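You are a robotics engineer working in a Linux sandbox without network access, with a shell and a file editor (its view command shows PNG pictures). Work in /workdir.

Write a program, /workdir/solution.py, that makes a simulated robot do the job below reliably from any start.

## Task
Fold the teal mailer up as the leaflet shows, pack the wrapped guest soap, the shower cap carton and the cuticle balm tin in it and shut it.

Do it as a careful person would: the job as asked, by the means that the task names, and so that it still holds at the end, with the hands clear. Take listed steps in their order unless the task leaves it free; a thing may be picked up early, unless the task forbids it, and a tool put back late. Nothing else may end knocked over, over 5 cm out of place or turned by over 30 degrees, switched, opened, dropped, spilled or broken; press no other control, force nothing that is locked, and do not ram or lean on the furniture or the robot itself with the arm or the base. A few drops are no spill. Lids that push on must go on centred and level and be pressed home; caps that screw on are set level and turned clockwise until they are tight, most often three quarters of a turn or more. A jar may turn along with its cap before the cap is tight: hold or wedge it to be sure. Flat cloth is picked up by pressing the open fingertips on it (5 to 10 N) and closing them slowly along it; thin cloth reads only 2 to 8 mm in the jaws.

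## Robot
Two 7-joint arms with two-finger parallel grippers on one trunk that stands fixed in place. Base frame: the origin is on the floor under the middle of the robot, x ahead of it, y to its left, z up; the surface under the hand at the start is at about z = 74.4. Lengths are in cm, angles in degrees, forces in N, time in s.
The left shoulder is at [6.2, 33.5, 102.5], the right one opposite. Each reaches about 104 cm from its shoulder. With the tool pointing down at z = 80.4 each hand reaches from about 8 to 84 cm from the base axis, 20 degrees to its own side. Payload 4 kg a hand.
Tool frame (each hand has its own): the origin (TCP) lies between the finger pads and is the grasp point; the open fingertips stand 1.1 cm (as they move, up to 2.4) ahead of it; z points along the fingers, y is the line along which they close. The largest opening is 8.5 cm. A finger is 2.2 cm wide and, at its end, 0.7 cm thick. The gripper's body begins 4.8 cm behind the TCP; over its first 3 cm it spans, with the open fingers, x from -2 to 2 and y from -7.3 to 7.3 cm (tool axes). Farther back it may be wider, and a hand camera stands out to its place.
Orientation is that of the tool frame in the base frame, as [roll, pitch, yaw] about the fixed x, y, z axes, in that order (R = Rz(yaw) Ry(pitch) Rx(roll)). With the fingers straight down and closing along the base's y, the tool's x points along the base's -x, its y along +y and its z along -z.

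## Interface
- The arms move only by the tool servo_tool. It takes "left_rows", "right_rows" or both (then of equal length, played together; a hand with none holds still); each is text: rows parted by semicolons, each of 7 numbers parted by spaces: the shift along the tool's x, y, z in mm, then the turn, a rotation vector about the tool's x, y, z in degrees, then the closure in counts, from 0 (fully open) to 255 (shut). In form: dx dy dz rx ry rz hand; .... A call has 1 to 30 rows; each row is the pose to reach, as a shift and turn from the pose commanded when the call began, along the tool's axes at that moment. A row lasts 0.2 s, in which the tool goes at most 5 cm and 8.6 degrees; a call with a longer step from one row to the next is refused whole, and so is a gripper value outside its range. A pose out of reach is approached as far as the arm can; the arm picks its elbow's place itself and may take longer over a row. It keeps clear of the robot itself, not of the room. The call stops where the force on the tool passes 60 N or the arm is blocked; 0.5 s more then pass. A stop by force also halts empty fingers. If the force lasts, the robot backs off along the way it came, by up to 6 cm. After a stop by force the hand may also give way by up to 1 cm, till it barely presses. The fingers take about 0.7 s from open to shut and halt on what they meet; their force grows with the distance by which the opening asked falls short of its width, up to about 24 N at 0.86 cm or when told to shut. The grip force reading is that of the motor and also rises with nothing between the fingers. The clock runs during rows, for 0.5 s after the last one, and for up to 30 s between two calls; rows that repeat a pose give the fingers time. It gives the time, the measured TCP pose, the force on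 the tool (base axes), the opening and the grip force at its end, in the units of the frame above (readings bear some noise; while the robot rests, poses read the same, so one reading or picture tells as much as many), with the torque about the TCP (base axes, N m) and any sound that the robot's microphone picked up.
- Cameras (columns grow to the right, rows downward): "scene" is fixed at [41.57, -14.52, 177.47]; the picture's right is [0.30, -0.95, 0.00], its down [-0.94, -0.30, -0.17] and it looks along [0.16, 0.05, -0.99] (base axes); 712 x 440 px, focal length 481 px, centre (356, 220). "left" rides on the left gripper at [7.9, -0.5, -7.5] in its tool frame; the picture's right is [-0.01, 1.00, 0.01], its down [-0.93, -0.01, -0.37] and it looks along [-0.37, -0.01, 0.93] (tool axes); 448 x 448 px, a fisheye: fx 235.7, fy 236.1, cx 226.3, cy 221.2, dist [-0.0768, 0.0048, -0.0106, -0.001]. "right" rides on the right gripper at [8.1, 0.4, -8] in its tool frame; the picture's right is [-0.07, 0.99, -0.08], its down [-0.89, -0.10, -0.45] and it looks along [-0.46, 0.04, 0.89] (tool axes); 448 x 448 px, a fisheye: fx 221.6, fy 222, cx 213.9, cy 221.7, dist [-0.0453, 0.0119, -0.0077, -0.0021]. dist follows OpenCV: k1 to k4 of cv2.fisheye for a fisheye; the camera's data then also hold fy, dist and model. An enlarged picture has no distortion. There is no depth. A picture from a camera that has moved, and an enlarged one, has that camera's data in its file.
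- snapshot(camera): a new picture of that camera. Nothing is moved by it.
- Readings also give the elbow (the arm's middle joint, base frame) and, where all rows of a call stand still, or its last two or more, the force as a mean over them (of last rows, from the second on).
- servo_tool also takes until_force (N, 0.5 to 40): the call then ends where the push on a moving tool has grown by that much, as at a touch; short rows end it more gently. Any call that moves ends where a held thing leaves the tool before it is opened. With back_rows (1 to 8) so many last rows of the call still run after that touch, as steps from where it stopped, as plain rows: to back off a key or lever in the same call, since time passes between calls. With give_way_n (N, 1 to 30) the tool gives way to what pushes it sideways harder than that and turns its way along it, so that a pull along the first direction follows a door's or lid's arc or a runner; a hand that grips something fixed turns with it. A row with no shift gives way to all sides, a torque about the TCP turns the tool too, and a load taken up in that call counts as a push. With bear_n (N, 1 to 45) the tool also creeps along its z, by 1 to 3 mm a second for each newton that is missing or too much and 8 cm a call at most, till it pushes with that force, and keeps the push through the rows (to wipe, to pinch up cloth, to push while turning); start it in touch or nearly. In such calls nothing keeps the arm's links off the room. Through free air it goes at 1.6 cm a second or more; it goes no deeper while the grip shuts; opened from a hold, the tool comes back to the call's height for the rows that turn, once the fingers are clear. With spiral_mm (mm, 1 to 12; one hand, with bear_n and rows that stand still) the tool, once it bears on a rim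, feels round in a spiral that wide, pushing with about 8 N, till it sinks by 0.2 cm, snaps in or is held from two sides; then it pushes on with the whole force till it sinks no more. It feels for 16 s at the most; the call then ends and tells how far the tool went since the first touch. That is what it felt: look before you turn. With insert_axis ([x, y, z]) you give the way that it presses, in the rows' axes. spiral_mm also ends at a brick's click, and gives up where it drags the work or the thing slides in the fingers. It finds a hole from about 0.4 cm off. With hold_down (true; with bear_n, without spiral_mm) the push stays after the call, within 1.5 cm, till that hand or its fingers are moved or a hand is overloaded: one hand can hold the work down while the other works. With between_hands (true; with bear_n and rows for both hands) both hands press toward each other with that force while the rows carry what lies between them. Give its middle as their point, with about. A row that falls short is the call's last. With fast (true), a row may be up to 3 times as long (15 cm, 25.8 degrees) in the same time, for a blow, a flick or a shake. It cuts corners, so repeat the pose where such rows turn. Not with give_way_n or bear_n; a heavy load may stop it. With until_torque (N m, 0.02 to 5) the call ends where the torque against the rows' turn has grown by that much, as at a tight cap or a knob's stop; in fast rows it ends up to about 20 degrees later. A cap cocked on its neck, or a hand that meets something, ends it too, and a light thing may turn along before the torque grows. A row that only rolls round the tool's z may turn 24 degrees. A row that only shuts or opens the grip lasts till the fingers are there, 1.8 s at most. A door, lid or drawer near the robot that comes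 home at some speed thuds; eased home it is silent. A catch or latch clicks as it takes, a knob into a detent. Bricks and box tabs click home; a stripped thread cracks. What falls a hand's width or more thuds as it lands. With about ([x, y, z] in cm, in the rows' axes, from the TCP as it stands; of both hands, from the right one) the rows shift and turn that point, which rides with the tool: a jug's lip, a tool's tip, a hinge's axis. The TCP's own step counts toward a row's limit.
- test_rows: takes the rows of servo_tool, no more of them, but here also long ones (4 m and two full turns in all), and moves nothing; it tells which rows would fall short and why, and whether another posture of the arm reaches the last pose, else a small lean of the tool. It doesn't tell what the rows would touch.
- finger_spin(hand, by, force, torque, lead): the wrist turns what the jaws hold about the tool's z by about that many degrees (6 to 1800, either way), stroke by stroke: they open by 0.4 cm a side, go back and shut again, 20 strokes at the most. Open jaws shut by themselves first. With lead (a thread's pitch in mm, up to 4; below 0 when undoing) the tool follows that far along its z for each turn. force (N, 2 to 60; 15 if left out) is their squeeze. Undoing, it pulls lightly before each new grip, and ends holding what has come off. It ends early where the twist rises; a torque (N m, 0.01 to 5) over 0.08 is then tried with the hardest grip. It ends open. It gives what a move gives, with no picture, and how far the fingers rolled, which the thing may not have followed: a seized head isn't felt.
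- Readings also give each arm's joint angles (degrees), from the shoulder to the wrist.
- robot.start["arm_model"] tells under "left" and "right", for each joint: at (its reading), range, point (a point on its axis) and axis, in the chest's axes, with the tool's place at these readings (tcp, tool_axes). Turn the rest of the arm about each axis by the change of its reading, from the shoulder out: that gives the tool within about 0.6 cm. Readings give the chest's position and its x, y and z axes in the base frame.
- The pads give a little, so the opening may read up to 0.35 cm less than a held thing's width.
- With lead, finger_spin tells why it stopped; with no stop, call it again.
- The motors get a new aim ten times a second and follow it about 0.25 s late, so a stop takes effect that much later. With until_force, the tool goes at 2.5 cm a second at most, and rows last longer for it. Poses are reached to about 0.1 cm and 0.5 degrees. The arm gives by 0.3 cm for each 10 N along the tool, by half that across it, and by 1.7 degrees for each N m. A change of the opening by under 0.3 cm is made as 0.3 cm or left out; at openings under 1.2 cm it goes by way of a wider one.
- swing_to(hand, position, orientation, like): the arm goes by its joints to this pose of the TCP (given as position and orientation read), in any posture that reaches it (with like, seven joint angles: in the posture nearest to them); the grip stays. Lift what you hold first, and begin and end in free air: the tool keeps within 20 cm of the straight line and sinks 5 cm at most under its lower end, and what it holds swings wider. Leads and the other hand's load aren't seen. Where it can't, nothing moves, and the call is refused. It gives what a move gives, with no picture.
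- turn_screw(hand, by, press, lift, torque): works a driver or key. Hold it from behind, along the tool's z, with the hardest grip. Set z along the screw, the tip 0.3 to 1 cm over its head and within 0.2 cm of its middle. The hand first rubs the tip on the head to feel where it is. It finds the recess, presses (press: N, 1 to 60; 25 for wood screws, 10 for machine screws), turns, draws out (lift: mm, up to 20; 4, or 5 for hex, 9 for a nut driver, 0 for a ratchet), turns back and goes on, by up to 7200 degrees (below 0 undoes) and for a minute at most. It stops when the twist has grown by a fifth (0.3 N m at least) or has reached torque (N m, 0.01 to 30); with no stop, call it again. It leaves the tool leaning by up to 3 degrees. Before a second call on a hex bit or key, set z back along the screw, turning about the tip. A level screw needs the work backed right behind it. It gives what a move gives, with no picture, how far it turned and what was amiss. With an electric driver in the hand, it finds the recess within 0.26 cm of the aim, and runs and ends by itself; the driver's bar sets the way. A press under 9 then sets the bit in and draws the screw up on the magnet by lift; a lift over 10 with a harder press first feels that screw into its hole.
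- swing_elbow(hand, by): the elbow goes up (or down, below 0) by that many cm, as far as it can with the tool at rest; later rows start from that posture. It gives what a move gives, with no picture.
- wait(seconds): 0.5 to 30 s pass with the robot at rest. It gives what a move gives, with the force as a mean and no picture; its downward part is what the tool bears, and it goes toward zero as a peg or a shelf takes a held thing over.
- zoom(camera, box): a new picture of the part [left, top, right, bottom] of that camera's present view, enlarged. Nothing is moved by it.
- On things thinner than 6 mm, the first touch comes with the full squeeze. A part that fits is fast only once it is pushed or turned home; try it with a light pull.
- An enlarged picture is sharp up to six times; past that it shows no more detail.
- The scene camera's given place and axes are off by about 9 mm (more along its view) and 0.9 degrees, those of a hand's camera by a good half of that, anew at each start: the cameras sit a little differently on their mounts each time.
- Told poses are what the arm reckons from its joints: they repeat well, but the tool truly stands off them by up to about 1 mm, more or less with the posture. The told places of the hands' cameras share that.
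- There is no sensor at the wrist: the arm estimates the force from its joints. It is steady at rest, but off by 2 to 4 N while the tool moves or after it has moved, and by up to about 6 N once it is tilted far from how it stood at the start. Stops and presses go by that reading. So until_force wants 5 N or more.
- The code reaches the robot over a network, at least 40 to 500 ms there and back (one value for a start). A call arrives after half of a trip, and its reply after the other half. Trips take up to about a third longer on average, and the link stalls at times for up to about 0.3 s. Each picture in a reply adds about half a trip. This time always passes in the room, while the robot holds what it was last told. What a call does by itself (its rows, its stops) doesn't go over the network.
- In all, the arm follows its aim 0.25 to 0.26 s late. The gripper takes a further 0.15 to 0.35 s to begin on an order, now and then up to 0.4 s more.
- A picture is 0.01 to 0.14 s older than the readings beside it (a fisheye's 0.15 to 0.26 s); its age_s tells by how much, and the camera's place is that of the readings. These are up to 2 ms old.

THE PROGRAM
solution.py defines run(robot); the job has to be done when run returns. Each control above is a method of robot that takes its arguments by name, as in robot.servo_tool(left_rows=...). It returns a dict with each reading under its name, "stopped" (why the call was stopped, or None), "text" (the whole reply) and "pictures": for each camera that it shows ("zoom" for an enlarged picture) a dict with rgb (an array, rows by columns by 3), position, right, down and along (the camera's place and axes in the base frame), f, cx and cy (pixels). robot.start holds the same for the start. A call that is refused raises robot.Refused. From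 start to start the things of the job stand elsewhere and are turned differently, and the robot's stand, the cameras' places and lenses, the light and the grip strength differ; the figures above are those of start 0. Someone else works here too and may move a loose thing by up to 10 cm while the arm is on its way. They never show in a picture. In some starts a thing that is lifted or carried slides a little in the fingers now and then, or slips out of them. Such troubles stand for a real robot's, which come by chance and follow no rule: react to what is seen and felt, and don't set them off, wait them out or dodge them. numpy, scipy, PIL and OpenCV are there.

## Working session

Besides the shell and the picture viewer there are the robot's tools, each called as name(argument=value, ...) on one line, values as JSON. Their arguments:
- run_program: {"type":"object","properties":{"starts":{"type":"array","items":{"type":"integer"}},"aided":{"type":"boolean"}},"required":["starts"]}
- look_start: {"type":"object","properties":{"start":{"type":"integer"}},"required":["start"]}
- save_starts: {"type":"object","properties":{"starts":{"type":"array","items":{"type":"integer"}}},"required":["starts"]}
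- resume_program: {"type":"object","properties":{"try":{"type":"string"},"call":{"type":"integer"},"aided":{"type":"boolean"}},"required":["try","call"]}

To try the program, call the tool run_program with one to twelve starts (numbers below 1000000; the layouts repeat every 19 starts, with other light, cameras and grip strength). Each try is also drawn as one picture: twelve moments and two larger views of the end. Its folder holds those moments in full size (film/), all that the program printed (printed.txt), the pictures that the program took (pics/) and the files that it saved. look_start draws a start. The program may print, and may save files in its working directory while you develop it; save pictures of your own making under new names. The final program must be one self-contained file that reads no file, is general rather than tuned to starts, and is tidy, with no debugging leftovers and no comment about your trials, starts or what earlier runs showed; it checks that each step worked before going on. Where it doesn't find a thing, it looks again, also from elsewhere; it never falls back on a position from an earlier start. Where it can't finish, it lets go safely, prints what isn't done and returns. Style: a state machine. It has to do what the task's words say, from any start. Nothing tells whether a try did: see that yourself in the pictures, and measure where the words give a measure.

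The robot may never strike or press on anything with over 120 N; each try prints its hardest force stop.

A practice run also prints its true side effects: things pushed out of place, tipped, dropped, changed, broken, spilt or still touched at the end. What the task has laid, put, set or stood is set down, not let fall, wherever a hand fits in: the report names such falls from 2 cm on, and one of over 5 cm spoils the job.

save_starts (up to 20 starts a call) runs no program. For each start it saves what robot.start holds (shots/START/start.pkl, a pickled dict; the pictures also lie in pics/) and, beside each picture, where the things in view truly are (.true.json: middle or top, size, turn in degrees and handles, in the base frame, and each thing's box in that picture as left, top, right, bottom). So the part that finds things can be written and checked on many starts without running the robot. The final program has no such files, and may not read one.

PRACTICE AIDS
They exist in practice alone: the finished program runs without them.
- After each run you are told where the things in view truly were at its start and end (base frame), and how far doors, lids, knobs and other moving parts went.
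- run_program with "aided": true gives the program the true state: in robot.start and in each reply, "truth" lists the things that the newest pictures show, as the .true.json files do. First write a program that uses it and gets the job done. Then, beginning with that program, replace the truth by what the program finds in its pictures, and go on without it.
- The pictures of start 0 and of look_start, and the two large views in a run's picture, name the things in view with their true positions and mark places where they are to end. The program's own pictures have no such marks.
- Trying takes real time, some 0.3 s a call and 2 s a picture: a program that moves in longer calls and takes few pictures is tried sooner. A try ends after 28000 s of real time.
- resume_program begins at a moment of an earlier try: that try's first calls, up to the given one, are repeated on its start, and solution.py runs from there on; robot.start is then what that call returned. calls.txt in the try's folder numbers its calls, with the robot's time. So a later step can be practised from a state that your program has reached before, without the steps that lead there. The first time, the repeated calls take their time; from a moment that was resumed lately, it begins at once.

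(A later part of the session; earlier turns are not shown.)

```bash
cd /workdir; cat src/10_core.py src/20_mailer.py src/90_job.py
```

```text
import math
import re
import sys  #D
from collections import Counter, namedtuple
from contextlib import suppress

import cv2
import numpy as np
from scipy.ndimage import map_coordinates
from scipy.optimize import least_squares
from scipy.spatial.transform import Rotation

# ------------------------------------------------------------------ geometry

X, Y, Z = np.eye(3)
HANDS = ('left', 'right')
OTHER = {'left': 'right', 'right': 'left'}
OUTWARD = {'left': 1, 'right': -1}
FINGER_WIDTH, WIDE_OPEN, HAND_LENGTH = 2.2, 8.5, 33.4
SHOULDER = {hand: np.array([6.2, 33.5 * OUTWARD[hand], 102.5]) for hand in HANDS}
WRIST_REACH = (27.5, 70.0)
SURFACE, PLATE_AHEAD = 74.4, 16.0


class Setback(Exception):
    """A step did not have the effect that it should have had."""


def vec(*values):
    return np.array(values, float)


def norm(v):
    return float(np.linalg.norm(v))


def unit(v):
    return np.asarray(v, float) / norm(v)


def sin(degrees):
    return math.sin(math.radians(degrees))


def cos(degrees):
    return math.cos(math.radians(degrees))


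def compass(degrees):
    return vec(cos(degrees), sin(degrees), 0)


def bearing(v):
    return math.degrees(math.atan2(v[1], v[0]))


def wrap(degrees, middle=0.0, period=360.0):
    return (degrees - middle + period / 2) % period - period / 2 + middle


def rotation(rotvec):
    return cv2.Rodrigues(np.radians(np.asarray(rotvec, float)))[0]


def rotvec_of(matrix):
    return Rotation.from_matrix(matrix).as_rotvec(degrees=True)


def attitude(heading, lean=0.0, toward=0.0):
    """Fingers down with the camera at `heading`, then the wrist leant over `toward` a bearing."""
    x = compass(heading)
    return rotation(compass(toward + 90) * lean) @ np.column_stack([x, np.cross(-Z, x), -Z])


def tip_ahead(width):
    """How far the fingertips stand ahead of the TCP at this opening."""
    return math.sqrt(5.75 ** 2 - (width / 2 - 0.57) ** 2) - 3.3


class Pose:
    """A hand: the point midway between its fingertips, its axes and its opening."""

    def __init__(self, tip, axes, width=0.0):
        self.tip, self.axes, self.width = np.asarray(tip, float), axes, width

    @property
    def tcp(self):
        return self.tip - self.axes[:, 2] * tip_ahead(self.width)

    def shifted(self, by):
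        return Pose(self.tip + by, self.axes, self.width)

    def raised(self, by):
        return self.shifted(Z * by)

    def backed(self, by):
        return self.shifted(-self.axes[:, 2] * by)

    def opened(self, width):
        return Pose(self.tip, self.axes, width)

    def with_tcp_kept(self, width):
        return Pose(self.tcp + self.axes[:, 2] * tip_ahead(width), self.axes, width)

    def turned(self, rotvec, about):
        turn = rotation(rotvec)
        return Pose(about + turn @ (self.tip - about), turn @ self.axes, self.width)

    def resting(self, normal):
        """Moved along `normal` till the fingertips just touch the plane through the tip."""
        x, y, _ = np.abs(normal @ self.axes)
        return self.shifted(normal * (x * FINGER_WIDTH / 2 + y * (self.width / 2 + 0.5)))

    def in_reach(self, hand):
        return WRIST_REACH[0] < norm(self.backed(HAND_LENGTH).tip - SHOULDER[hand]) < WRIST_REACH[1]

    def tilt_and_heading(self, hand):
        """The heading is counted the way round that the hand's last joint can go."""
        up = -self.axes[:, 2]
        tilt = compass(bearing(up) + 90) * math.degrees(math.acos(np.clip(up[2], -1, 1)))
        return tilt, wrap(bearing(rotation(-tilt) @ self.axes[:, 0]), -45 * OUTWARD[hand])


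def between(hand, a, b, part):
    (tilt_a, heading_a), (tilt_b, heading_b) = a.tilt_and_heading(hand), b.tilt_and_heading(hand)
    axes = rotation(tilt_a + (tilt_b - tilt_a) * part) @ attitude(heading_a + (heading_b - heading_a) * part)
    return Pose(a.tip + (b.tip - a.tip) * part, axes, a.width + (b.width - a.width) * part)


class Frame:
    """A level frame on the table. With side -1 it is mirrored, so one motion serves either side."""

    def __init__(self, origin, yaw, side=1):
        self.origin, self.yaw, self.side = np.asarray(origin, float), yaw, side
        self.axes = rotation(Z * yaw) * vec(side, 1, 1)

    def mirrored(self, side):
        return Frame(self.origin, self.yaw, side)

    def point(self, *local):
        return self.origin + self.axes @ vec(*local)

    def direction(self, *local):
        return self.axes @ vec(*local)

    def local(self, point):
        return (np.asarray(point, float) - self.origin) @ self.axes

    def pose(self, tip, heading, lean=0.0, toward=0.0, width=0.0):
        heading, toward = (bearing(self.axes @ compass(a)) for a in (heading, toward))
        return Pose(self.point(*tip), attitude(heading, lean, toward), width)


# ---------------------------------------------------------------------- arms

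ELBOW_UP = [-17, 18, -7, 95, -20, 72, 88]
ELBOW_OUT = [-57, 38, -77, 93, 17, 71, 51]
ELBOW_WIDE = [-70, 55, -98, 93, 33, 78, 32]


class Arms:
    """Moves the two hands along lists of poses and keeps their latest readings."""

    ROWS_PER_CALL = 30
    COMPLIANCE = vec(0.04, 0.04, 0.055)

    def __init__(self, robot):
        self.robot, self.reading = robot, robot.start
        self.aim = {hand: self.measured(hand) for hand in HANDS}
        self.preload, self.clicks, self.rest = {}, 0, ELBOW_OUT
        self.empty = dict.fromkeys(HANDS, 0.0)

    def measured(self, hand):
        axes = Rotation.from_euler('xyz', self.reading[hand + '_orientation'], degrees=True).as_matrix()
        width = self.width(hand)
        return Pose(self.reading[hand + '_position'] + axes[:, 2] * tip_ahead(width), axes, width)

    def width(self, hand):
        return float(np.clip(self.reading[hand + '_gripper_width'], 0, WIDE_OPEN))

    def force(self, hand):
        return vec(*self.reading[hand + '_ft_force'])

    def squeeze(self, hand):
        return self.reading[hand + '_grip_force']

    def move(self, hand, *poses, **options):
        return self.together({hand: list(poses)}, **options)

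    def together(self, paths, step=4.5, turn=8.0, carrying=False, **options):
        """Plays the paths in step. Tells whether an asked-for touch ended them."""
        rows = self._rows(paths, step, turn)
        while any(rows.values()):
            sent = {hand: poses[:self.ROWS_PER_CALL] for hand, poses in rows.items()}
            wanted = {**self.aim, **{hand: poses[-1] for hand, poses in sent.items()}}
            self.reading = self.robot.servo_tool(
                **{hand + '_rows': self._text(hand, poses) for hand, poses in sent.items()}, **options)
            dbg_reply(self.reading)  #D
            text, stopped = self.reading['text'], self.reading['stopped']
            self.clicks += ' '.join(re.findall(r'heard:.*', text)).count('click')
            for hand, pose in wanted.items():
                fell_short = stopped or hand + ' hand out of reach' in text
                self.aim[hand] = self.measured(hand).with_tcp_kept(pose.width) if fell_short else pose
            if not stopped:
                if any(norm(self.aim[hand].tip - pose.tip) > 1.5 for hand, pose in wanted.items()):
                    raise Setback('a pose is out of reach')
                rows = {hand: poses[self.ROWS_PER_CALL:] for hand, poses in rows.items()}
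            elif 'left the tool' in stopped:
                if carrying:
                    raise Setback('what the hand held has slipped out')
                row = re.search(r'row (\d+)', stopped)
                rest = {hand: poses[min(int(row.group(1)) if row else 1, len(sent[hand])) - 1:]
                        for hand, poses in rows.items()}
                rows = self._rows({hand: rest.get(hand, [wanted[hand]]) for hand in HANDS}, step, turn)
            elif 'until_force' in options:
                return True
            else:
                if 'something outside' in stopped:
                    self.rest = ELBOW_UP
                raise Setback('an arm was stopped: %s' % stopped)
        return False

    def _rows(self, paths, step, turn):
        rows = {hand: [self.aim[hand]] for hand in paths}
        for index in range(max(map(len, paths.values()), default=0)):
            legs = {hand: (rows[hand][-1], path[min(index, len(path) - 1)]) for hand, path in paths.items()}
            count = 1
            for hand, (a, b) in legs.items():
                probes = [between(hand, a, b, part) for part in np.linspace(0, 1, 5)]
                for p, q in zip(probes, probes[1:]):
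                    need = max(norm(q.tcp - p.tcp) / step, norm(rotvec_of(p.axes.T @ q.axes)) / turn)
                    count = max(count, math.ceil(4 * need))
            for hand, (a, b) in legs.items():
                rows[hand] += [between(hand, a, b, (k + 1) / count) for k in range(count)]
        return {hand: poses[1:] for hand, poses in rows.items()}

    def _text(self, hand, poses):
        start = self.aim[hand]
        return ';'.join('%.2f %.2f %.2f %.3f %.3f %.3f %d' % (
            *(pose.tcp - start.tcp) @ start.axes * 10, *rotvec_of(start.axes.T @ pose.axes),
            round(255 * (1 - pose.width / WIDE_OPEN))) for pose in poses)

    def joints(self, hand):
        return vec(*self.reading[hand + '_joint angles'])

    def holds(self, hand):
        return self.aim[hand].width == 0 and self.width(hand) > self.empty[hand] + 0.07

    def park(self, *hands, posture=None):
        """Takes hands aside, facing the work, and resets their arms, as elbows and wrists wander with use."""
        posture, poses, paths = posture or self.rest, {}, {}
        for hand in hands:
            side, width = OUTWARD[hand], self.aim[hand].width
            poses[hand] = Pose((47, 29 * side, SURFACE + 25), attitude(-70 * side, 22, 90 * side), width)
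            tilt, heading = self.aim[hand].tilt_and_heading(hand)
            heading += np.clip(0.5 * side * (self.joints(hand)[6] - posture[6]), -95, 95)
            heading = np.clip(heading, -45 * side - 170, -45 * side + 170)
            paths[hand] = [Pose(poses[hand].tip, rotation(tilt * 0.3) @ attitude(heading), width)]
        with suppress(Setback):
            self.together({hand: path for hand, path in paths.items() if norm(self.aim[hand].tip - path[0].tip) > 1})
        for hand, pose in poses.items():
            if np.abs(self.joints(hand) - posture).max() < 8 and norm(self.aim[hand].tip - pose.tip) < 1:
                continue
            orientation = Rotation.from_matrix(pose.axes).as_euler('xyz', degrees=True)
            try:
                self.reading = self.robot.swing_to(hand=hand, position=pose.tcp.tolist(),
                                                   orientation=orientation.tolist(), like=posture)
                dbg_reply(self.reading)  #D
                self.aim[hand] = self.measured(hand).opened(pose.width)
            except self.robot.Refused:
                log('swing refused', sys.exc_info()[1])  #D
                self.move(hand, pose)

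    def press(self, paths, force):
        """Sets the fingertips down at the end of each path and keeps them pushing straight down."""
        self.together({hand: path[:-1] + [path[-1].raised(h) for h in (2, 0.7, 0.5)] for hand, path in paths.items()})
        self.settle({hand: path[-1] for hand, path in paths.items()}, force)

    def settle(self, spots, force):
        """From just above its spot, each hand bears down with that force and without a sideways push."""
        unloaded = {hand: self.force(hand) for hand in spots}
        self.together({hand: [spot.raised(-0.035 * force)] for hand, spot in spots.items()}, step=0.5)
        for _ in range(6):
            excess = {hand: self.force(hand) - unloaded[hand] - Z * force for hand in spots}
            if all(abs(e[2]) < 0.25 * force and norm(e[:2]) < 0.1 * force + 1 for e in excess.values()):
                break
            self.together({hand: [self.aim[hand].shifted(np.clip(e * self.COMPLIANCE, -0.8, 0.8))]
                           for hand, e in excess.items()}, step=0.5)
        for hand, spot in spots.items():
            if (self.force(hand) - unloaded[hand])[2] < 0.4 * force:
                raise Setback('the fingertips found nothing to press on')
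            self.preload[hand] = self.aim[hand].tip - self.measured(hand).tip

    def letting_go(self, hand, lift=2.0):
        """The poses by which a pressing hand leaves its place without dragging it."""
        pose = self.aim[hand].shifted(-self.preload.pop(hand, 0))
        return [pose.raised(0.1), pose.raised(0.5), pose.raised(lift)]


# ---------------------------------------------------------------- the mailer
# Its frame: u to the right, v toward the lid, z up from the table, from the middle of its base.
# A shape gives the angle of each crease, by the name of the panel that the crease carries.

CARD = 0.2


def rectangle(u0, u1, v0, v1):
    return [(u0, v0), (u1, v0), (u1, v1), (u0, v1)]


def cut_of_blank():
    """For each panel: the panel it hangs on, a point of the crease, the crease's axis, the outline."""
    panels = {
        'base': (None, (0, 0), X, rectangle(-9.58, 9.58, -5.6, 5.6)),
        'front': ('base', (0, -5.6), -X, rectangle(-9.33, 9.33, -11.4, -5.6)),
        'back': ('base', (0, 5.6), X, rectangle(-9.33, 9.33, 5.6, 11.39)),
        'lid': ('back', (0, 11.39), X, rectangle(-8.75, 8.75, 11.39, 22.36)),
        'tuck': ('lid', (0, 22.36), X, [(-8.3, 22.36), (8.3, 22.36), (8.3, 25.5), (7.7, 26.9),
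                                        (6.3, 27.5), (-6.3, 27.5), (-7.7, 26.9), (-8.3, 25.5)])}
    ear = np.array([(9.33, 5.85), (14.3, 5.85), (14.7, 6.25), (14.7, 9.7), (12.1, 11.05), (9.33, 11.2)])
    wing = [(8.75, 11.68), (10.5, 12.2), (12.2, 13.76), (13.75, 16.1), (13.8, 20.05), (8.75, 21.85)]
    for side in HANDS:
        s = -OUTWARD[side]
        for name, parent, outline in (
                ('front ear', 'front', ear * (1, -1)), ('back ear', 'back', ear), ('wing', 'lid', wing),
                ('outer', 'base', rectangle(9.58, 15.38, -5.6, 5.6)),
                ('top', side + ' outer', rectangle(15.38, 15.87, -5.3, 5.3)),
                ('inner', side + ' top', [(15.87, -5.3), (21.5, -5), (21.5, 5), (15.87, 5.3)])):
            panels[side + ' ' + name] = (parent, (s * outline[0][0], 0), -s * Y, np.array(outline) * (s, 1))
    return {name: (parent, vec(*crease, CARD / 2), axis, dotted(outline))
            for name, (parent, crease, axis, outline) in panels.items()}


def dotted(outline):
    corners = np.column_stack([outline, np.full(len(outline), CARD / 2)])
    return np.vstack([np.linspace(a, b, math.ceil(norm(b - a) / 1.2), endpoint=False)
                      for a, b in zip(corners, np.roll(corners, -1, 0))])


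def on_side(side, **angles):
    return {side + ' ' + name.replace('_', ' '): angle for name, angle in angles.items()}


PANELS = cut_of_blank()
ROLLED = dict(front_ear=90, back_ear=90, outer=90, top=90, inner=90)
SPRUNG = dict(outer=50, top=52, inner=45)
OPEN_BOX = {'front': 90, 'back': 89, **on_side('left', **ROLLED), **on_side('right', **ROLLED)}
< truncated lines 348-477 >
...          self.arms.park(OTHER[hand])

    def working_hand(self):
        """The hand that is free for the folding, once the holder is sure to have the mailer."""
        if self.holder in self.free_hands():
            self.observe('front')
            self.take_over(self.holder)
            self.offer_side(OTHER[self.holder])
        return OTHER[self.holder]

    def drag(self, ahead, wall, across=0):
        """The holder draws the mailer to a work place and sets the front wall to that angle."""
        self.box, self.shape['front'] = work_place(self.table, ahead, across), wall
        grip = wall_grip(self.box, self.holder, wall)
        self.arms.move(self.holder, grip.raised(0.15), grip, step=2.5)
        self.check_hold()

    def offer_side(self, hand):
        """Draws the mailer away from the hand that is to work on its side, so that its elbow stays in."""
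        self.drag(SIDES_AHEAD, 90, -8 * OUTWARD[hand])

    def stand_at(self, ahead, across, shift, turn):
        """Leaves the open box standing free at a work place, to within that shift and turn."""
        for _ in range(3):
            if self.holder and self.arms.holds(self.holder):
                self.drag(ahead, OPEN_BOX['front'], across)
                leave_wall(self.arms, self.holder)
            self.holder = None
            views = self.observe()
            if is_at(self.box, work_place(self.table, ahead, across), shift, turn):
                return views
            self.take_over('left' if wrap(self.box.yaw + 90) < self.box.origin[1] + across else 'right')
        raise Setback('the box does not stay in its place')

    def contents(self):
        """The items that a look into the open box shows, with their places."""
        self.arms.move('right', self.box.pose((0, -9, 11), 90, width=WIDE_OPEN))
        views, (x, y, z) = self.eyes.look('right'), self.box.point(0, 0, CARD + ITEM_HEIGHT)
        points = grid(z, 0.2, (x - 12, x + 12), (y - 14, y + 14))
        within = np.all(np.abs(self.box.local(points))[..., :2] < (8, 4.5), axis=2)
        places = {item: find_item(views, item, points, 0.2, within, on_table=False) for item in ITEMS}
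        [dbg_item(item, find_item(views, item, points, 0.2, within, False)) for item in ITEMS]  #D
        return {item: place for item, place in places.items() if place}

    def lid_slope(self):
        return self.shape['back'] + self.shape.get('lid', 0) - 90

    def check_hold(self):
        if not self.arms.holds(self.holder):
            raise Setback('the front wall has slipped out of the fingers')

    # The states

    def survey(self):
        """Finds the blank and the table, feels the table's height and calibrates the cameras on the blank."""
        arms, eyes = self.arms, self.eyes
        arms.park(*HANDS)
        views = eyes.look('scene', *HANDS)
        box, _ = search_mailer(views, Frame((54, 0, SURFACE), 0), {}, 36, 180, free_height=True)
        x, y = np.clip(box.point(0, 6, 0)[:2], (44, -18), (54, 18)) if match(views, box, {}) > 0.25 else (50, 0)
        for heading, across in ((-90, 21), (45, 15)):
            arms.together({hand: [Pose((x, y + across * OUTWARD[hand], SURFACE + 27), attitude(heading * OUTWARD[hand]))]
                           for hand in HANDS})
            views += eyes.look(*HANDS)
        arms.empty = {hand: arms.width(hand) for hand in HANDS}
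        box, _ = search_mailer(views, Frame((54, 0, SURFACE), 0), {}, 36, 180, free_height=True)
        box, _ = fit_mailer(views, box, {}, free_height=True, mounts=eyes.mounts, widths=(2, 0.8, 0.3))
        log('seen T', box.origin, match(views, box, {}), arms.empty)  #D
        if match(views, box, {}) < 0.7:
            raise Setback('the flat mailer is not in sight')
        table = find_table(views, box.origin[2])
        spot = min((box.point(u, v, CARD) for u, v in PRESS_SPOTS if abs(u) < 8), key=lambda p: norm(p - table.point(17, y, 0)))
        hand = hand_for(spot)
        arms.park(OTHER[hand])
        touch = Pose(spot, attitude(0))
        arms.move(hand, touch.raised(2.5))
        if not arms.move(hand, touch.raised(-2.5), step=0.2, until_force=7):
            raise Setback('the fingers did not meet the table')
        arms.move(hand, arms.aim[hand].raised(0.6))
        arms.settle({hand: arms.aim[hand].raised(-0.6)}, 8)
        eyes.height = arms.measured(hand).tip[2] - CARD
        arms.move(hand, *arms.letting_go(hand, 8))
        self.box, _ = fit_mailer(views, Frame((*box.origin[:2], eyes.height), box.yaw), {},
                                 mounts=eyes.mounts, widths=(2, 0.8, 0.3, 0.15))
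        self.table = find_table(views, eyes.height)
        log('T %.2f' % eyes.height, self.table.origin, self.table.yaw, eyes.mounts)  #D
        dbg_fit(self, views, self.box, {}, ())  #D
        return self.make_room

    def make_room(self):
        """Puts aside one item that lies where the folding needs room, or that crowds another."""
        views = self.observe()
        places = self.find_items(views, ITEMS)
        for item, place in sorted(places.items(), key=lambda entry: -abs(entry[1].origin[1])):
            others = [there.origin for there in places.values() if there is not place]
            crowded = any(norm(other - place.origin) < 8 for other in others)
            depth = intrusion(place.origin, self.table, self.box)
            if self.shifted[item] == 3 or not (crowded or depth > 0.5):
                continue
            spot = spot_aside(views, self.table, self.box, place, others)
            log('aside', item.name, spot)  #D
            if spot is None or norm((spot - place.origin)[:2]) < 2:
                continue
            if not self.shifted[item] or intrusion(spot, self.table, self.box) < depth - 3:
                self.shifted[item] += 1
                put_aside(self.arms, *self.fetch(item, places), spot)
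                return self.make_room
        return self.slide_to_edge

    def slide_to_edge(self):
        self.observe()
        goal, _ = edge_place(self.table)
        if is_at(self.box, goal, 1.5, 6):
            return self.raise_front_wall
        slide(self.arms, self.table, self.box, goal)
        self.arms.park(*HANDS)
        self.box, _ = search_mailer(self.eyes.look('scene', *HANDS), goal, self.shape, 30, 180)
        return self.slide_to_edge

    def raise_front_wall(self):
        lift_front_wall(self.arms, self.box, edge_place(self.table)[1])
        self.shape['front'] = 68
        return self.raise_back_wall

    def raise_back_wall(self):
        if len(self.free_hands()) == 2:
            self.observe('front', *self.shape.keys() & {'back'})
            if self.shape['front'] < LOWEST_WALL and self.shape.get('back', 0) < 15:
                return self.slide_to_edge
            self.take_over(edge_place(self.table)[1])
        self.drag(BACK_AHEAD, 70)
        self.shape['back'] = 55
        crease_back_wall(self.arms, self.box, self.holder)
        self.check_hold()
        self.drag(SIDES_AHEAD, 85)
        self.observe('back')
        if self.shape['back'] < 30:
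            raise Setback('the back wall has not stayed up')
        self.take_over(OTHER[self.holder])
        return self.turn_ears_in

    def turn_ears_in(self):
        hand = self.working_hand()
        self.offer_side(hand)
        fold_ears(self.arms, self.box, hand, self.shape['back'])
        self.check_hold()
        ears = on_side(hand, front_ear=88, back_ear=88)
        self.shape.update(ears)
        views = self.observe('back')
        if any(likeliest_angle(views, self.box, self.shape, ear, (0, 30, 60, 88)) < 60 for ear in ears):
            raise Setback('an ear has not stayed in')
        if self.holder + ' back ear' in self.shape:
            return self.bend_side_up
        self.take_over(hand)
        return self.turn_ears_in

    def bend_side_up(self):
        hand, first = self.working_hand(), not self.sides_locked
        self.arms.park(hand, posture=ELBOW_UP)
        crease_side(self.arms, self.box, hand, 70 if first else 85)
        self.offer_side(hand)
        self.shape[hand + ' outer'] = 40
        self.observe(hand + ' outer', *[self.holder + ' outer', 'back'] * first)
        if self.shape[hand + ' outer'] < 22:
            raise Setback('the side has not stayed up')
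        if not first:
            return self.roll_side_in
        self.take_over(hand)
        return self.stand_walls_up

    def stand_walls_up(self):
        hand = self.working_hand()
        self.offer_side(self.holder)
        self.arms.park(hand, posture=ELBOW_UP)
        brace_walls(self.arms, self.box, hand, self.shape['back'])
        if likeliest_angle(self.eyes.look('scene', *HANDS), self.box, {**self.shape, 'back': 90}, 'back', (20, 45, 90)) < 90:
            raise Setback('the back wall has not come upright')
        leave_wall(self.arms, self.holder)
        self.holder, self.shape['back'] = hand, 90
        return self.roll_side_in

    def roll_side_in(self):
        hand = self.working_hand()
        curled = hand + ' top' in self.shape
        if curled:
            self.observe('front', 'back')
            if not self.sides_locked and min(self.shape['front'], self.shape['back']) < 80:
                return self.end_bracing
        self.shape.update(on_side(hand, **SPRUNG))
        roll_side(self.arms, self.box, hand, curled)
        if not lock_side(self.arms, self.box, hand):
            raise Setback("the inner wall's tabs have not clicked home")
        self.shape.update(on_side(hand, **ROLLED))
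        self.sides_locked += 1
        if self.sides_locked == 1:
            return self.end_bracing
        self.shape = dict(OPEN_BOX)
        self.arms.park(hand)
        return self.check_contents

    def end_bracing(self):
        """The free hand takes the front wall, for the second side or to brace the walls anew."""
        self.observe()
        bracer = self.holder
        self.take_over(OTHER[bracer])
        leave_brace(self.arms, self.box, bracer)
        if self.sides_locked:
            self.offer_side(bracer)
            return self.bend_side_up
        self.observe('back')
        return self.stand_walls_up

    def check_contents(self):
        """Looks what the box holds, and clears its middle of an item that has not come to lie at an end."""
        self.stand_at(PACK_AHEAD, self.pack_across, 3, 6)
        self.packed = row_in(self.box, self.contents())
        if len(self.packed) == len(ITEMS):
            return self.turn_wings_in
        for item, (end, across, along, breadth) in self.packed.items():
            if end * across + breadth / 2 < ROW_END - 0.8 and self.pushed[item] < 2:
                self.pushed[item] += 1
                self.arms.move('right', in_box(self.box, 0, -9, 12), in_box(self.box, across / 2, along, 9))
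                push_to_end(self.arms, 'right', self.box, end, across, along, breadth)
                leave_box(self.arms, 'right', self.box)
                return self.check_contents
        return self.pack_item

    def pack_item(self):
        """The first two items go to the ends of the row, the last one between them."""
        missing = [item for item in ITEMS if item not in self.packed]
        places = self.find_items(self.observe(), missing)
        if not places:
            raise Setback('the %s is nowhere to be seen' % missing[0].name)
        item = next(iter(places))
        u, v, _ = self.box.local(places[item].origin)
        away = float(np.clip(self.box.origin[1] + math.copysign(27, u) - u, -15, 15))
        if abs(u) < 24 and abs(v) < 17 and abs(away - self.pack_across) > 3:  # The box leaves the hand no room.
            self.pack_across = away
            return self.check_contents
        hand, _ = self.fetch(item, places)
        bring_beside(self.arms, hand, self.box)
        breadth = self.arms.width(hand)
        if breadth > item.width + 1 and self.shifted[item] < 4:  # Held by its ends: it is set down and taken anew.
            self.shifted[item] += 1
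            self.back_off([hand])
            return self.pack_item
        self.locate(self.eyes.look('scene', *HANDS))
        if not is_at(self.box, work_place(self.table, PACK_AHEAD, self.pack_across), 5, 12):
            raise Setback('the box has been moved')
        edges = {end: across - end * size / 2 for end, across, _, size in self.packed.values()}
        free_end, leeway = next((end for end in (1, -1) if end not in edges), 0), 4.35 - breadth / 2
        across = free_end * leeway if free_end else float(np.clip((edges[1] + edges[-1]) / 2, -leeway, leeway))
        put_in_box(self.arms, hand, self.box, across)
        if free_end:
            push_to_end(self.arms, hand, self.box, free_end, across, ROW, breadth)
        leave_box(self.arms, hand, self.box)
        self.pack_across = 0
        return self.check_contents

    def turn_wings_in(self):
        views = self.stand_at(LID_AHEAD, 0, 1.5, 4)
        wings = {hand: likeliest_angle(views, self.box, self.shape, hand + ' wing', range(0, 101, 25)) for hand in HANDS}
        fold_wings(self.arms, self.box, self.lid_slope(), wings)
        self.holder = 'left'
        self.shape.update({'lid': 135 - self.shape['back'], 'left wing': 92, 'right wing': 92})
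        leave_wing(self.arms, self.box, 'right')
        return self.bend_tuck_flap

    def bend_tuck_flap(self):
        self.arms.park('right', posture=ELBOW_UP)
        take_tuck(self.arms, self.box, 'right', self.lid_slope(), self.shape.get('tuck', 0))
        if 'left' not in self.arms.preload:
            leave_wing(self.arms, self.box, 'left')
            self.arms.park('left', posture=ELBOW_UP)
            press_rim(self.arms, self.box, 'left')
        self.shape['tuck'] = 44
        crease_tuck(self.arms, self.box, 'right')
        return self.shut_lid

    def shut_lid(self):
        arms = self.arms
        arms.park(*self.free_hands(), posture=ELBOW_UP)
        if not self.holder:
            press_rim(arms, self.box, 'left')
        self.holder = None
        tuck_in(arms, self.box, 'right')
        arms.move('left', *arms.letting_go('left'), arms.aim['left'].shifted(self.box.direction(-10, 0, 8)))
        arms.park(*HANDS, posture=ELBOW_UP)
        arms.together({hand: from_the_side(self.box, hand, (24, 3, 6)) for hand in HANDS})
        views = self.eyes.look('scene', *HANDS)
        arms.park(*HANDS, posture=ELBOW_UP)
        self.shape = dict(SHUT_BOX)
        self.locate(views, 'lid', 'tuck')
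        if self.lid_slope() < 82:
            raise Setback('the lid has not stayed shut')
        return None


def footprints(places):
    """Circles that cover these items."""
    return [(place.point(end * (item.length - item.width) / 2, 0, 0), item.width * 0.62)
            for item, place in places.items() for end in (-1, 1)]


def run(robot):
    robot = dbg_begin(robot)  #D
    job = Job(robot)
    globals()['JOB'] = job  #D
    job.run()
```

```bash
cd /workdir; sed -n 48,70p src/20_mailer.py; sed -n 1,120p src/90_job.py
```

```text
ROLLED = dict(front_ear=90, back_ear=90, outer=90, top=90, inner=90)
SPRUNG = dict(outer=50, top=52, inner=45)
OPEN_BOX = {'front': 90, 'back': 89, **on_side('left', **ROLLED), **on_side('right', **ROLLED)}
SHUT_BOX = {**OPEN_BOX, 'lid': 91, 'tuck': 89, 'left wing': 90, 'right wing': 90}


def outlines(box, shape):
    """The dotted outline of every panel, in the base frame."""
    placed, result = {None: (box.axes, box.origin)}, []
    for name, (parent, crease, axis, dots) in PANELS.items():
        axes, origin = placed[parent]
        folded = axes @ rotation(axis * shape.get(name, 0))
        placed[name] = folded, origin + (axes - folded) @ crease
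        result.append(dots @ folded.T + placed[name][1])
    return result


# --------------------------------------------------------- the state machine

BACK_AHEAD, SIDES_AHEAD, PACK_AHEAD, LID_AHEAD = 45, 51, 47, 57


class Job:
    """Each state does one step, checks it and returns the next state. After a setback the step is tried again."""

    MOST_STEPS, MOST_SETBACKS = 90, {'make_room': 9, 'pack_item': 12}

    def __init__(self, robot):
        self.robot, self.arms, self.eyes = robot, Arms(robot), Eyes(robot)
        self.table = self.box = self.holder = None
        self.shape, self.sides_locked, self.pack_across = {}, 0, 0
        self.packed, self.doubted, self.shifted, self.pushed = {}, set(), Counter(), Counter()

    def run(self):
        state, setbacks = self.survey, Counter()
        for _ in range(self.MOST_STEPS):
            dbg_state(self, state.__name__)  #D
            try:
                state = state()
            except (Setback, self.robot.Refused) as setback:
                print('%s: %s' % (state.__name__, setback))
                dbg(self, 'SETBACK %s' % setback, pic=True, joints=True)  #D
                setbacks[state.__name__] += 1
                self.back_off(self.free_hands())
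                if setbacks[state.__name__] == self.MOST_SETBACKS.get(state.__name__, 4):
                    break
                if state == self.pack_item:
                    state = self.check_contents
            if state is None:
                print('The mailer is folded, packed and shut.')
                return
        self.back_off(HANDS)
        print('Not done: %s.' % ', '.join(self.left_to_do()))

    def left_to_do(self):
        return ['folding the mailer up'] * (self.sides_locked < 2) \
            + ['packing the ' + item.name for item in ITEMS if item not in self.packed] + ['shutting the mailer']

    # What the states share

    def free_hands(self):
        return [hand for hand in HANDS if hand != self.holder or not (self.arms.holds(hand) or hand in self.arms.preload)]

    def back_off(self, hands):
        """These hands set down or let go what they have, draw back along their fingers and park."""
        arms = self.arms
        for hand in hands:
            arms.preload.pop(hand, None)
            with suppress(Setback, self.robot.Refused):
                pose = arms.aim[hand]
                if has_item(arms, hand):
                    set_down(arms, hand, pose.raised(self.eyes.height + GRIP_HEIGHT - pose.tip[2]))
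            with suppress(Setback, self.robot.Refused):
                pose = arms.aim[hand].opened(2.5) if arms.holds(hand) else arms.aim[hand]
                if pose.tip[2] < self.eyes.height + 20:
                    arms.move(hand, *[pose] * 4, pose.backed(6).raised(1), pose.backed(6).raised(8))
        with suppress(Setback, self.robot.Refused):
            arms.park(*hands)

    def observe(self, *creases):
        self.arms.park(*self.free_hands())
        return self.locate(self.eyes.look('scene', *self.free_hands()), *creases)

    def locate(self, views, *creases):
        """Brings the mailer's place and these creases' angles up to date. Held, it can only slip sideways."""
        for crease in creases:
            self.shape[crease] = likeliest_angle(views, self.box, self.shape, crease, range(0, 121, 10))
        box, shape = fit_mailer(views, self.box, self.shape, creases)
        if match(views, box, shape) < 0.65 or not is_at(box, self.box, 1, 3):
            found = search_mailer(views, self.box, self.shape, 14, 40, creases=creases)
            box, shape = max((box, shape), fit_mailer(views, *found, creases), key=lambda fit: match(views, *fit))
        dbg_fit(self, views, box, shape, creases)  #D
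        if match(views, box, shape) < 0.3:
            raise Setback('the mailer is not to be made out')
        if self.holder and self.arms.holds(self.holder):
            box = Frame(self.box.point(np.clip(self.box.local(box.origin)[0], -1.5, 1.5), 0, 0), self.box.yaw)
        self.box, self.shape = box, shape
        return views

    def find_items(self, views, items):
        """Where these items lie on the table. While one is in doubt, the hands look from other places."""
        points, places = grid(self.eyes.height + ITEM_HEIGHT, 0.4), {}
        likelihood = np.where(self.table.local(points)[..., 0] < 45, 1, 0.7)
        for ahead, across in ((None, None), (50, 42), (38, 24), (56, 20)):
            if ahead:
                self.arms.together({hand: [Pose((ahead, across * OUTWARD[hand], SURFACE + 28), attitude(0), WIDE_OPEN)]
                                    for hand in HANDS})
                views = self.eyes.look('scene', *HANDS)
                self.arms.park(*HANDS)
            for item in items:
                found = find_item(views, item, points, 0.4, likelihood)
                dbg_item(item, found)  #D
                if found and (item not in places or found.score > places[item].score):
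                    places[item] = found
            if all(item in places and places[item].score > PLAIN and item not in self.doubted for item in items):
                break
        return {item: places[item] for item in items if item in places}

    def fetch(self, item, places):
        """Lifts an item off the table. Its place stays in doubt if that fails."""
        self.doubted.add(item)
        others = {other: place for other, place in places.items() if other != item}
        grip = pick(self.arms, self.eyes, item, places[item], self.table, footprints(others))
        self.doubted.remove(item)
        return grip

    def take_over(self, hand):
        """This hand takes the front wall, and the one that held it lets go."""
        take_wall(self.arms, self.box, hand, self.shape['front'])
        self.holder = hand
        if self.arms.holds(OTHER[hand]):
            leave_wall(self.arms, OTHER[hand])
            self.arms.park(OTHER[hand])

    def working_hand(self):
```

```bash
cd /workdir; cat src/60_items.py; cat dev/B dev/M dev/nopic.py dev/C
```

```text
# ----------------------------------------------------------------- the items

GRIP_HEIGHT, CARRY_HEIGHT, FINGER_THICKNESS = 0.45, 2.6, 1.27
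ROW, ROW_END = -0.5, 7.65  # The items lie in a row across the box that ends short of where the wings go.


def hand_for(point):
    return 'left' if point[1] > 0 else 'right'


def reaching(hand, tip, heading, width):
    """Fingers down at that spot, leaning no more than the arm's reach asks for."""
    toward = bearing(SHOULDER[hand] - tip)
    for lean in sorted(range(-30, 46, 3), key=abs):
        pose = Pose(tip, attitude(heading, lean, toward), width)
        if pose.in_reach(hand):
            return pose
    raise Setback('an item lies out of reach')


def choose_grip(hand, item, place, table, obstacles):
    """The heading and opening that keep the fingers clear of other things and the wrist off its stop."""
    def cost(grip):
        heading, width = grip
        fingers = [place.origin + compass(heading + turn) * (width / 2 + 1.3) for turn in (-90, 90)]
        room = min([norm((finger - middle)[:2]) - radius for finger in fingers for middle, radius in obstacles] + [1.5])
        twist = wrap((heading - bearing(place.origin - SHOULDER[hand])) * OUTWARD[hand] + 25)
        depth = table.local(place.origin + compass(heading) * 10)[0]
        return abs(twist) / 60 + 5 * (not -150 < twist < 125) + 3 * (width > item.width) - 2 * room + max(0, depth - 38)

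    if item.length == item.width:
        return min([(heading, item.width) for heading in range(0, 360, 15)], key=cost)
    return min([(place.yaw + 90 * k, item.length if k % 2 else item.width) for k in range(4)], key=cost)


def pick(arms, eyes, item, place, table, obstacles):
    """Looks from close by till the item is where it was last seen, then lifts it. Gives hand and heading."""
    hand, steady = hand_for(place.origin), False
    for attempt in range(7):
        heading, width = choose_grip(hand, item, place, table, obstacles)
        opening = min(width + 2.2, WIDE_OPEN)
        over = place.origin + (Z * 2.5 - compass(heading) * 4 if steady else Z * (9 + attempt) - compass(heading + 50 * attempt) * 6)
        arms.move(hand, reaching(hand, over, heading, WIDE_OPEN))
        x, y, z = place.origin
        views, points = eyes.look(hand), grid(z, 0.2, (x - 17, x + 17), (y - 17, y + 17))
        expected = np.linalg.norm(points - place.origin, axis=2) < 2.5
        found = find_item(views, item, points, 0.2) or find_item(views, item, points, 0.2, expected, on_table=False)
        dbg_item(item, found)  #D
        was_steady, steady = steady, found is not None
        if found is not None:
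            moved, place = norm(found.origin - place.origin), found
            if was_steady and moved < 1.2:
                break
    else:
        raise Setback('the %s is not to be found from close by' % item.name)
    heading = heading if item.length == item.width else wrap(place.yaw, heading, 90)
    grip = reaching(hand, place.origin - Z * ITEM_HEIGHT, heading, opening)
    grip = grip.raised(max(GRIP_HEIGHT, grip.resting(Z).tip[2] - grip.tip[2] + 0.1))
    arms.move(hand, grip.raised(3.5), grip.raised(2.5))
    if arms.move(hand, grip, step=0.5, until_force=9):
        raise Setback('a finger came down on something beside the %s' % item.name)
    arms.move(hand, grip.opened(width + 1), grip.opened(width + 0.2))
    for short in (0.4, 0.75, 1.1, 1.45):
        arms.move(hand, *[grip.opened(width - short)] * 4)
        if arms.squeeze(hand) > 3.5:
            break
    dbg(JOB, 'gripped %.1f' % arms.squeeze(hand))  #D
    arms.move(hand, arms.aim[hand].raised(CARRY_HEIGHT), step=1, carrying=True)
    check_load(arms, hand)
    return hand, heading


def has_item(arms, hand):
    return arms.width(hand) > 1.5 and arms.squeeze(hand) > 1.5 and arms.aim[hand].width > 1.5


def check_load(arms, hand):
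    if not has_item(arms, hand):
        raise Setback('the hand has come away empty')


def set_down(arms, hand, pose):
    """Lowers what the hand holds till it lies, and opens the fingers a little."""
    check_load(arms, hand)
    arms.move(hand, pose, step=0.5, until_force=8, carrying=True)
    arms.move(hand, *[arms.aim[hand].opened(min(arms.width(hand) + 1, WIDE_OPEN))] * 4)


def put_aside(arms, hand, heading, spot):
    pose = reaching(hand, spot, heading, arms.aim[hand].width)
    sag = 3 * norm(pose.axes[2, :2] - arms.aim[hand].axes[2, :2])
    pose = pose.raised(arms.aim[hand].tip[2] - CARRY_HEIGHT - spot[2] + sag)
    arms.move(hand, pose.raised(CARRY_HEIGHT), step=3, carrying=True)
    set_down(arms, hand, pose)
    arms.move(hand, arms.aim[hand].backed(8))


def bring_beside(arms, hand, box):
    """Carries the item low and wide of the lid to the box's side, and turns it the way it goes in."""
    frame, held = box.mirrored(-OUTWARD[hand]), arms.aim[hand]
    u, v, z = frame.local(held.tip)
    beside = frame.pose((26, 1, z + 3 * norm(held.axes[2, :2])), 225, width=held.width)
    clear = [held.shifted(frame.direction(26 - u, 0, 0))] if u < 26 else []
    arms.move(hand, *clear, beside, step=3, carrying=True)


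def in_box(box, u, v, z, width=0.0):
    return box.pose((u, v, z), 270, width=width)


def put_in_box(arms, hand, box, across):
    """Sets the item down near the middle of the box, the only place where the open hand fits in."""
    held = arms.aim[hand]
    goal = in_box(box, across, ROW, held.tip[2] - CARRY_HEIGHT - box.origin[2] + CARD, held.width)
    outside = box.mirrored(-OUTWARD[hand]).pose((17, -2, box.local(goal.tip)[2]), 250, width=held.width)
    check_load(arms, hand)
    arms.move(hand, outside.raised(7.4), goal.raised(7.4), carrying=True)
    if arms.move(hand, goal.raised(1.2), until_force=9, carrying=True):
        raise Setback('the way down into the box is not free')
    set_down(arms, hand, goal)
    dbg(JOB, 'set down', box)  #D
    arms.move(hand, arms.aim[hand].raised(2.6))


def push_to_end(arms, hand, box, end, across, along, breadth):
    """Shut fingers push an item that lies at that place in the box to one end of the row."""
    behind, far = across - end * (breadth / 2 + FINGER_THICKNESS + 0.5), end * (ROW_END - breadth - FINGER_THICKNESS)
    arms.move(hand, *[in_box(box, behind, along, 3.4)] * 5)
    if not arms.move(hand, in_box(box, behind, along, 0.7), step=0.5, until_force=8):
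        arms.move(hand, in_box(box, far, along, 0.7), step=0.6)
    arms.move(hand, in_box(box, across / 2, along, 4), step=1.5)
    dbg(JOB, 'pushed', box)  #D


def leave_box(arms, hand, box):
    pose = arms.aim[hand]
    arms.move(hand, pose.raised(6), pose.raised(12).shifted(box.direction(0, -7, 0)))


def row_in(box, places):
    """For one or two items in the box: the end that each belongs to, its middle, and its breadth along the row."""
    row = {}
    for item, place in places.items():
        (across, along, _), turn = box.local(place.origin), place.yaw - box.yaw
        divide = sum(box.local(other.origin)[0] for other in places.values() if other is not place)
        breadth = item.width if item.length == item.width else item.length * abs(cos(turn)) + item.width * abs(sin(turn))
        row[item] = (1 if across > divide else -1), across, float(np.clip(along, -2.5, 0)), breadth
    return row


def intrusion(points, table, box):
    """How far points lie within the room that the blank and the hands need for the folding."""
    points, work = np.asarray(points)[..., :2], work_place(table, SIDES_AHEAD)
    stops = [frame.point(0, 4, 0)[:2] for frame in (box, edge_place(table)[0], work_place(table, BACK_AHEAD))]
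    track = np.vstack([np.linspace(a, b, 8) for a, b in zip(stops, stops[1:])])
    swept = 28.5 - np.linalg.norm(points[..., None, :] - track, axis=-1).min(-1)
    beside = np.minimum(42 - np.abs(points[..., 1]), 12 - np.abs(points[..., 0] - work.origin[0] + 2))
    return np.maximum(np.maximum(swept, beside), 0)


def spot_aside(views, table, box, place, others):
    """The nearest bare place on the table that is out of the way, or None."""
    hand, points = hand_for(place.origin), grid(table.origin[2], 1.0)

    def distance(point):
        return np.linalg.norm((points - point)[..., :2], axis=2)

    bare = (seen_as(views, 'table', points) + seen_as(views, 'teal', points) > 0.5) | (distance(place.origin) < 5.5)
    room = np.min([distance_inside(closed(np.uint8(bare)))] + [distance(other) - 4 for other in others], axis=0)
    depth = table.local(points)[..., 0]
    cost = distance(place.origin) + 5 * np.maximum(8 - room, 0) + 8 * intrusion(points - Y * 1.5 * OUTWARD[hand], table, box)
    cost[(room < 4) | (depth < 8) | (depth > 32) | (np.abs(distance(SHOULDER[hand]) - 48) > 18)
         | (np.abs(points[..., 1] * OUTWARD[hand] - 35) > 20)] = np.inf
    return points.reshape(-1, 3)[cost.argmin()] if np.isfinite(cost.min()) else None
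#!/bin/bash
# build: B exp.py -> experiment build; B -> final build
cd /workdir
if [ -n "$1" ]; then cat src/*.py dev/debug.py dev/$1 > solution.py; else cat src/*.py | grep -v '#D$' > solution.py; fi
python3 -c "import solution" 
#!/usr/bin/env python3
"""M exp.py [kwargs for Mock] : builds the experiment and runs it on the offline replica"""
import sys,glob,os,traceback; os.environ['OMP_NUM_THREADS']=os.environ['OPENBLAS_NUM_THREADS']='1'; sys.path.insert(0,'/workdir/dev')
import mock,numpy as np,cv2
src=''.join(open(f).read() for f in sorted(glob.glob(os.environ.get('SRC','/workdir/src')+'/*.py'))+['/workdir/dev/debug.py','/workdir/dev/'+sys.argv[1]])
fn='/tmp/built%d.py'%os.getpid(); open(fn,'w').write(src); G={}; exec(compile(src,fn,'exec'),G)
r=eval('mock.Mock(%s)'%(sys.argv[2] if len(sys.argv)>2 else '')); G['MOCK']=r
def log(*a):
    t=' '.join(map(str,a)); c='' if t.startswith('  !') else r.report()
    r.track.append((None,t.split('#')[0],0,0))
    if r.quiet==2:
        if 'WARN' in c or 'SETBACK' in t or t.startswith(('shut','aside')): print(t.split('|')[0]+(t[t.index('|M'):] if t.startswith('shut') else ''),c[c.index('WARN'):] if 'WARN' in c else '')
    else: print((t.split('#')[0]+t[t.index('|M'):] if r.quiet and '|M' in t else t)+('  >> '+c if c else ''))
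G['log']=log; G['PICS']='N' in os.environ
try: G['run'](r)
except Exception: print(traceback.format_exc(limit=-2)); r.quiet=0; G['dbg'](G['JOB'],'CRASH',pic=True)
if r.frames:
    f=r.frames[-int(os.environ.get('N',4)):]; f+=[f[0]*0]*(len(f)%2); cv2.imwrite('/workdir/dev/v.png',np.vstack([np.hstack(f[i:i+2]) for i in range(0,len(f),2)]))
import pickle; pickle.dump(r.track,open('/tmp/track.pkl','wb'))
PICS=False
#!/bin/bash
# compact a log on stdin
sed -E 's/ (lbe|lfe|liw|low|lwt|rbe|rfe|riw|row|rwt|bw|fw|l|llw|rlw)=(-?[01]|8[7-9]|9[0-3])\b//g; s/\|[lr]\[ ?-?2[89][^|]*//; s/ t=[0-9]+( r=[0-9]+)?//; s/(w[0-9.]+)\[[^]]*\]/\1/g; s/; the commanded.*//' | cut -c1-${1:-170} | uniq -c | sed -E 's/^ +1 //; s/^ +//'
```

```bash
cd /workdir; cat dev/debug.py; grep -n "freejoint\|body name\|def \|class " dev/mock.py | head -60
```

```text
import builtins, pickle, time
np.set_printoptions(precision=1,suppress=True,linewidth=200)
def log(*a):
    with open('log.txt','a') as f: builtins.print(*a,file=f)
TRUTH={}; FRESH=set(); DBG={}; SCENE=MOCK=JOB=None; PICS=True
def dbg_truth(r):
    for t in r.get('truth',[]):
        n=t['name'].replace('teal mailer ',''); TRUTH[n]=t; FRESH.add(n)
def dbg_reply(r):
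    FRESH.clear(); dbg_truth(r)
    for l in r['text'].split('\n'):
        if not l.startswith(('left_','right_','t:','chest','left joint','right joint','stops so')): log('  !',l[:230])
def true_frame(z=None):
    m=TRUTH['teal mailer']
    return Frame([*m['centre'][:2],m['foot_top_z'][0] if z is None else z],m['yaw'])
class Counted:
    def __init__(s,robot): s.r=robot; s.n=0; s.start=robot.start; s.Refused=robot.Refused; s.t=0
    def __getattr__(s,k):
        def f(**kw):
            s.n+=1; r=getattr(s.r,k)(**kw); dbg_truth(r); s.t=r.get('t',s.t); DBG['wide']=max(DBG.get('wide',0),-r.get('right_elbow',[0,0])[1]); return r
        return f
def dbg_begin(robot):
    global SCENE
    r=Counted(robot); dbg_truth(robot.start); DBG['t0']=time.time()
    SCENE=robot.start.get('pictures',{}).get('scene') or r.snapshot(camera='scene')['pictures']['scene']
    return r
def dbg(job,tag,frame=None,pic=False,joints=False):
    a=job.arms; F=frame or job.box or Frame((0,0,SURFACE),0)
    if pic and job.box and (PICS or 'SETBACK' in tag):
        c=SCENE
        d=job.box.point(0,2,4)-c['position']; k=c['f']/(d@c['along']); x,y=c['cx']+k*(d@c['right']),c['cy']+k*(d@c['down'])
        job.robot.zoom(camera='scene',box=[int(max(0,x-28*k)),int(max(0,y-22*k)),int(min(711,x+28*k)),int(min(439,y+22*k))])
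    o='%s #%d t=%.0f'%(tag,job.robot.n,a.reading['t'])
    for h in HANDS: o+=' |%s%s F%s w%.2f'%(h[0],F.local(a.measured(h).tip),np.round(a.force(h)@F.axes).astype(int),a.width(h))+(str(np.round(a.reading[h+'_joint angles']).astype(int)) if joints else '')
    m=TRUTH.get('teal mailer')
    if m: o+=' |M%s %.0f %s '%(F.local(m['centre']),wrap(m['yaw']-F.yaw),m['tilt'])+' '.join('%s=%.0f'%(''.join(x[0] for x in n.split()),t['now']) for n,t in sorted(TRUTH.items()) if 'now' in t and abs(t['now'])>.6 and n in FRESH)
    if tag in('set down','pushed','shut'): o+=' '.join(' %s%s %.0f'%(i.name[:3],F.local(TRUTH[i.name]['centre']),wrap(TRUTH[i.name]['yaw']-F.yaw-90,0,180)) for i in ITEMS if i.name in FRESH and norm(F.local(TRUTH[i.name]['centre']))<14)
    log(' '.join(o.split()))
def dbg_fit(job,views,box,shape,creases):
    m=TRUTH.get('teal mailer')
    o='fit #%d t=%.0f r=%.0f %s %.1f match %.2f'%(job.robot.n,job.robot.t,time.time()-DBG['t0'],box.origin,box.yaw,match(views,box,shape))+''.join(' %s=%.0f'%(c,shape[c]) for c in creases)
    if m: o+=' |M%s %.1f '%(box.local(m['centre']),wrap(m['yaw']-box.yaw))+' '.join('%s=%.0f'%(''.join(x[0] for x in n.split()),t['now']) for n,t in sorted(TRUTH.items()) if 'now' in t and abs(t['now'])>.6 and n in FRESH)
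    log(' '.join(o.split()))
def dbg_item(item,found):
    t=TRUTH.get(item.name)
    log('  item',item.name[:7],'none %.2f'%DBG['score'] if found is None else '%s %.0f score %.2f'%(found.origin[:2],found.yaw,DBG['score'])+(' err %s %.0f'%((found.origin-t['centre'])[:2],wrap(found.yaw-t['yaw'],0,180)) if t else ''))
def dbg_state(job,name):
    log('==',name,'#%d'%job.robot.n,'wide %.0f'%DBG.pop('wide',0))
    if not MOCK:
        fr=lambda f:f and (list(f.origin),f.yaw)
        d={k:v for k,v in vars(job).items() if k not in('robot','arms','eyes','box','table','packed','shifted','doubted','pushed')}
        d.update(state=name,box=fr(job.box),table=fr(job.table),packed=[i.name for i in job.packed],height=job.eyes.height,mounts=job.eyes.mounts,empty=job.arms.empty,preload=job.arms.preload,aim={h:(p.tip,p.axes,p.width) for h,p in job.arms.aim.items()})
        DBG.setdefault('states',{})[job.robot.n]=pickle.dumps(d); pickle.dump(DBG['states'],open('states.pkl','wb'))
def restore(robot,blob,aims=True):
    global JOB
    robot=dbg_begin(robot); j=JOB=Job(robot); d=pickle.loads(blob); fr=lambda f:f and Frame(*f)
    j.eyes.height,j.eyes.mounts,j.arms.empty,j.arms.preload=(d.pop(k) for k in('height','mounts','empty','preload')); aim=d.pop('aim')
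    if aims: j.arms.aim={h:Pose(*p) for h,p in aim.items()}
    d.update(box=fr(d['box']),table=fr(d['table']),packed=[i for i in ITEMS if i.name in d['packed']]); st=d.pop('state'); vars(j).update(d); j.survey=getattr(j,st,None)
    return j
def handzoom(j,cam,p,r):
    v=View(cam,j.robot.snapshot(camera=cam)['pictures'][cam],j.eyes.height); x,y=v.project(p); k=r/v.pixel_size(p)
    try: j.robot.zoom(camera=cam,box=[int(max(0,x-k)),int(max(0,y-k)),int(min(447 if cam!='scene' else 711,x+k)),int(min(439,y+k))])
    except Exception as e: log('zoom',e)
5:def ahead(w): return math.sqrt(5.75**2-(w/2-.57)**2)-3.3
6:def rect(a,b,c,d): return [(a,c),(b,c),(b,d),(a,d)]
21:class Refused(Exception): pass
22:class Arm:
23:    def __init__(s,m,c):
25:    def fk(s,q):
30:    def ik(s,p,R,n=8,like=None):
43:class Mock:
45:    def __init__(s,layout=17,k=1.,hard=.3,frac=.55,mu=1.,muc=.4,box=None,sets={},items=True,physics=True,quiet=False,seed=0):
51:        def body(n):
54:            j='<freejoint name="box"/>' if par is None else f'<joint name="{n}" pos="{f(*h,0)}" axis="{ax[0]} {ax[1]} 0" stiffness="{k*.0095*L}" damping="{2e-4*L}" armature="2e-5" frictionloss="{1e-4*L}" range="-170 {100 if "top" in n else 172}"/>'
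55:            return f'<body name="{n}" '+(f'pos="{f(bx,by,T+.1)}" euler="0 0 {byaw}"' if par is None else '')+f'>{j}<geom name="{n}" {shape} density="230" friction="{muc}" rgba=".1 .6 .6 1"/>'+''.join(body(c) for c in PAN if PAN[c][0]==n)+'</body>'
62:            t=s.items[n]=th[n]; X+=f'<body name="{n}" pos="{f(*t["centre"])}" euler="0 0 {t["yaw"]}"><freejoint/><geom name="{n}" type="{"cylinder" if "tin" in n else "box"}" size="{f(*np.array(t["size"])[1 if "tin" in n else 0:]/2)}" mass=".03" friction=".4" rgba=".9 .5 .7 1"/></body>'
65:            X+=f'<body name="m{h}" mocap="true" pos="0 0 2"/><body name="{h}" pos="0 0 2" gravcomp="1"><freejoint name="{h}"/><inertial pos="0 0 0" mass="1" diaginertia=".02 .02 .02"/>'
71:                X+=f'<body name="{h}f{i}" gravcomp="1"><inertial pos="0 0 0" mass=".05" diaginertia="1e-5 1e-5 1e-5"/><joint name="{h}y{i}" type="slide" axis="0 {sg} 0" damping="60" armature=".3"/><joint name="{h}z{i}" type="slide" axis="0 0 1" damping="200" armature=".3"/>'+G(f'pad{i}','box',(1.1,.32,1.9),(0,sg*.32,-1.9),fr=mu)+G(f'knee{i}','box',(1.35,1.55,.55),(0,sg*1.7,-4.7),f'{-20*sg} 0 0')+'</body>'
84:    def place(s,h):
87:    def force(s,h): return (s.d.body(h[0]).xpos-s.d.mocap_pos[int(h=='right')])*1650
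88:    def play(s,to,dur,until=None):
121:    def reach(s,h,p,R):
123:        def W(k,v): s.warn[h[0]+':'+k]=max(s.warn.get(h[0]+':'+k,-999),round(float(v),1))
138:    def reply(s,stopped=None):
142:        def T(n,b,**k):
146:    def servo_tool(s,left_rows=None,right_rows=None,until_force=None):
155:    def swing_to(s,hand,position,orientation,like):
157:    def swung(s,h,q0,q1):
160:    def wait(s,seconds): s.play({},min(seconds,1)); return s.reply()
161:    def zoom(s,**k): s.frames.append(s.views()); return s.reply()
162:    def snapshot(s,camera):
170:        def proj(P):
175:        def face(V,col):
182:        def prism(P,z0,z1,R,o,col):
199:    def report(s):
202:    def views(s):
```

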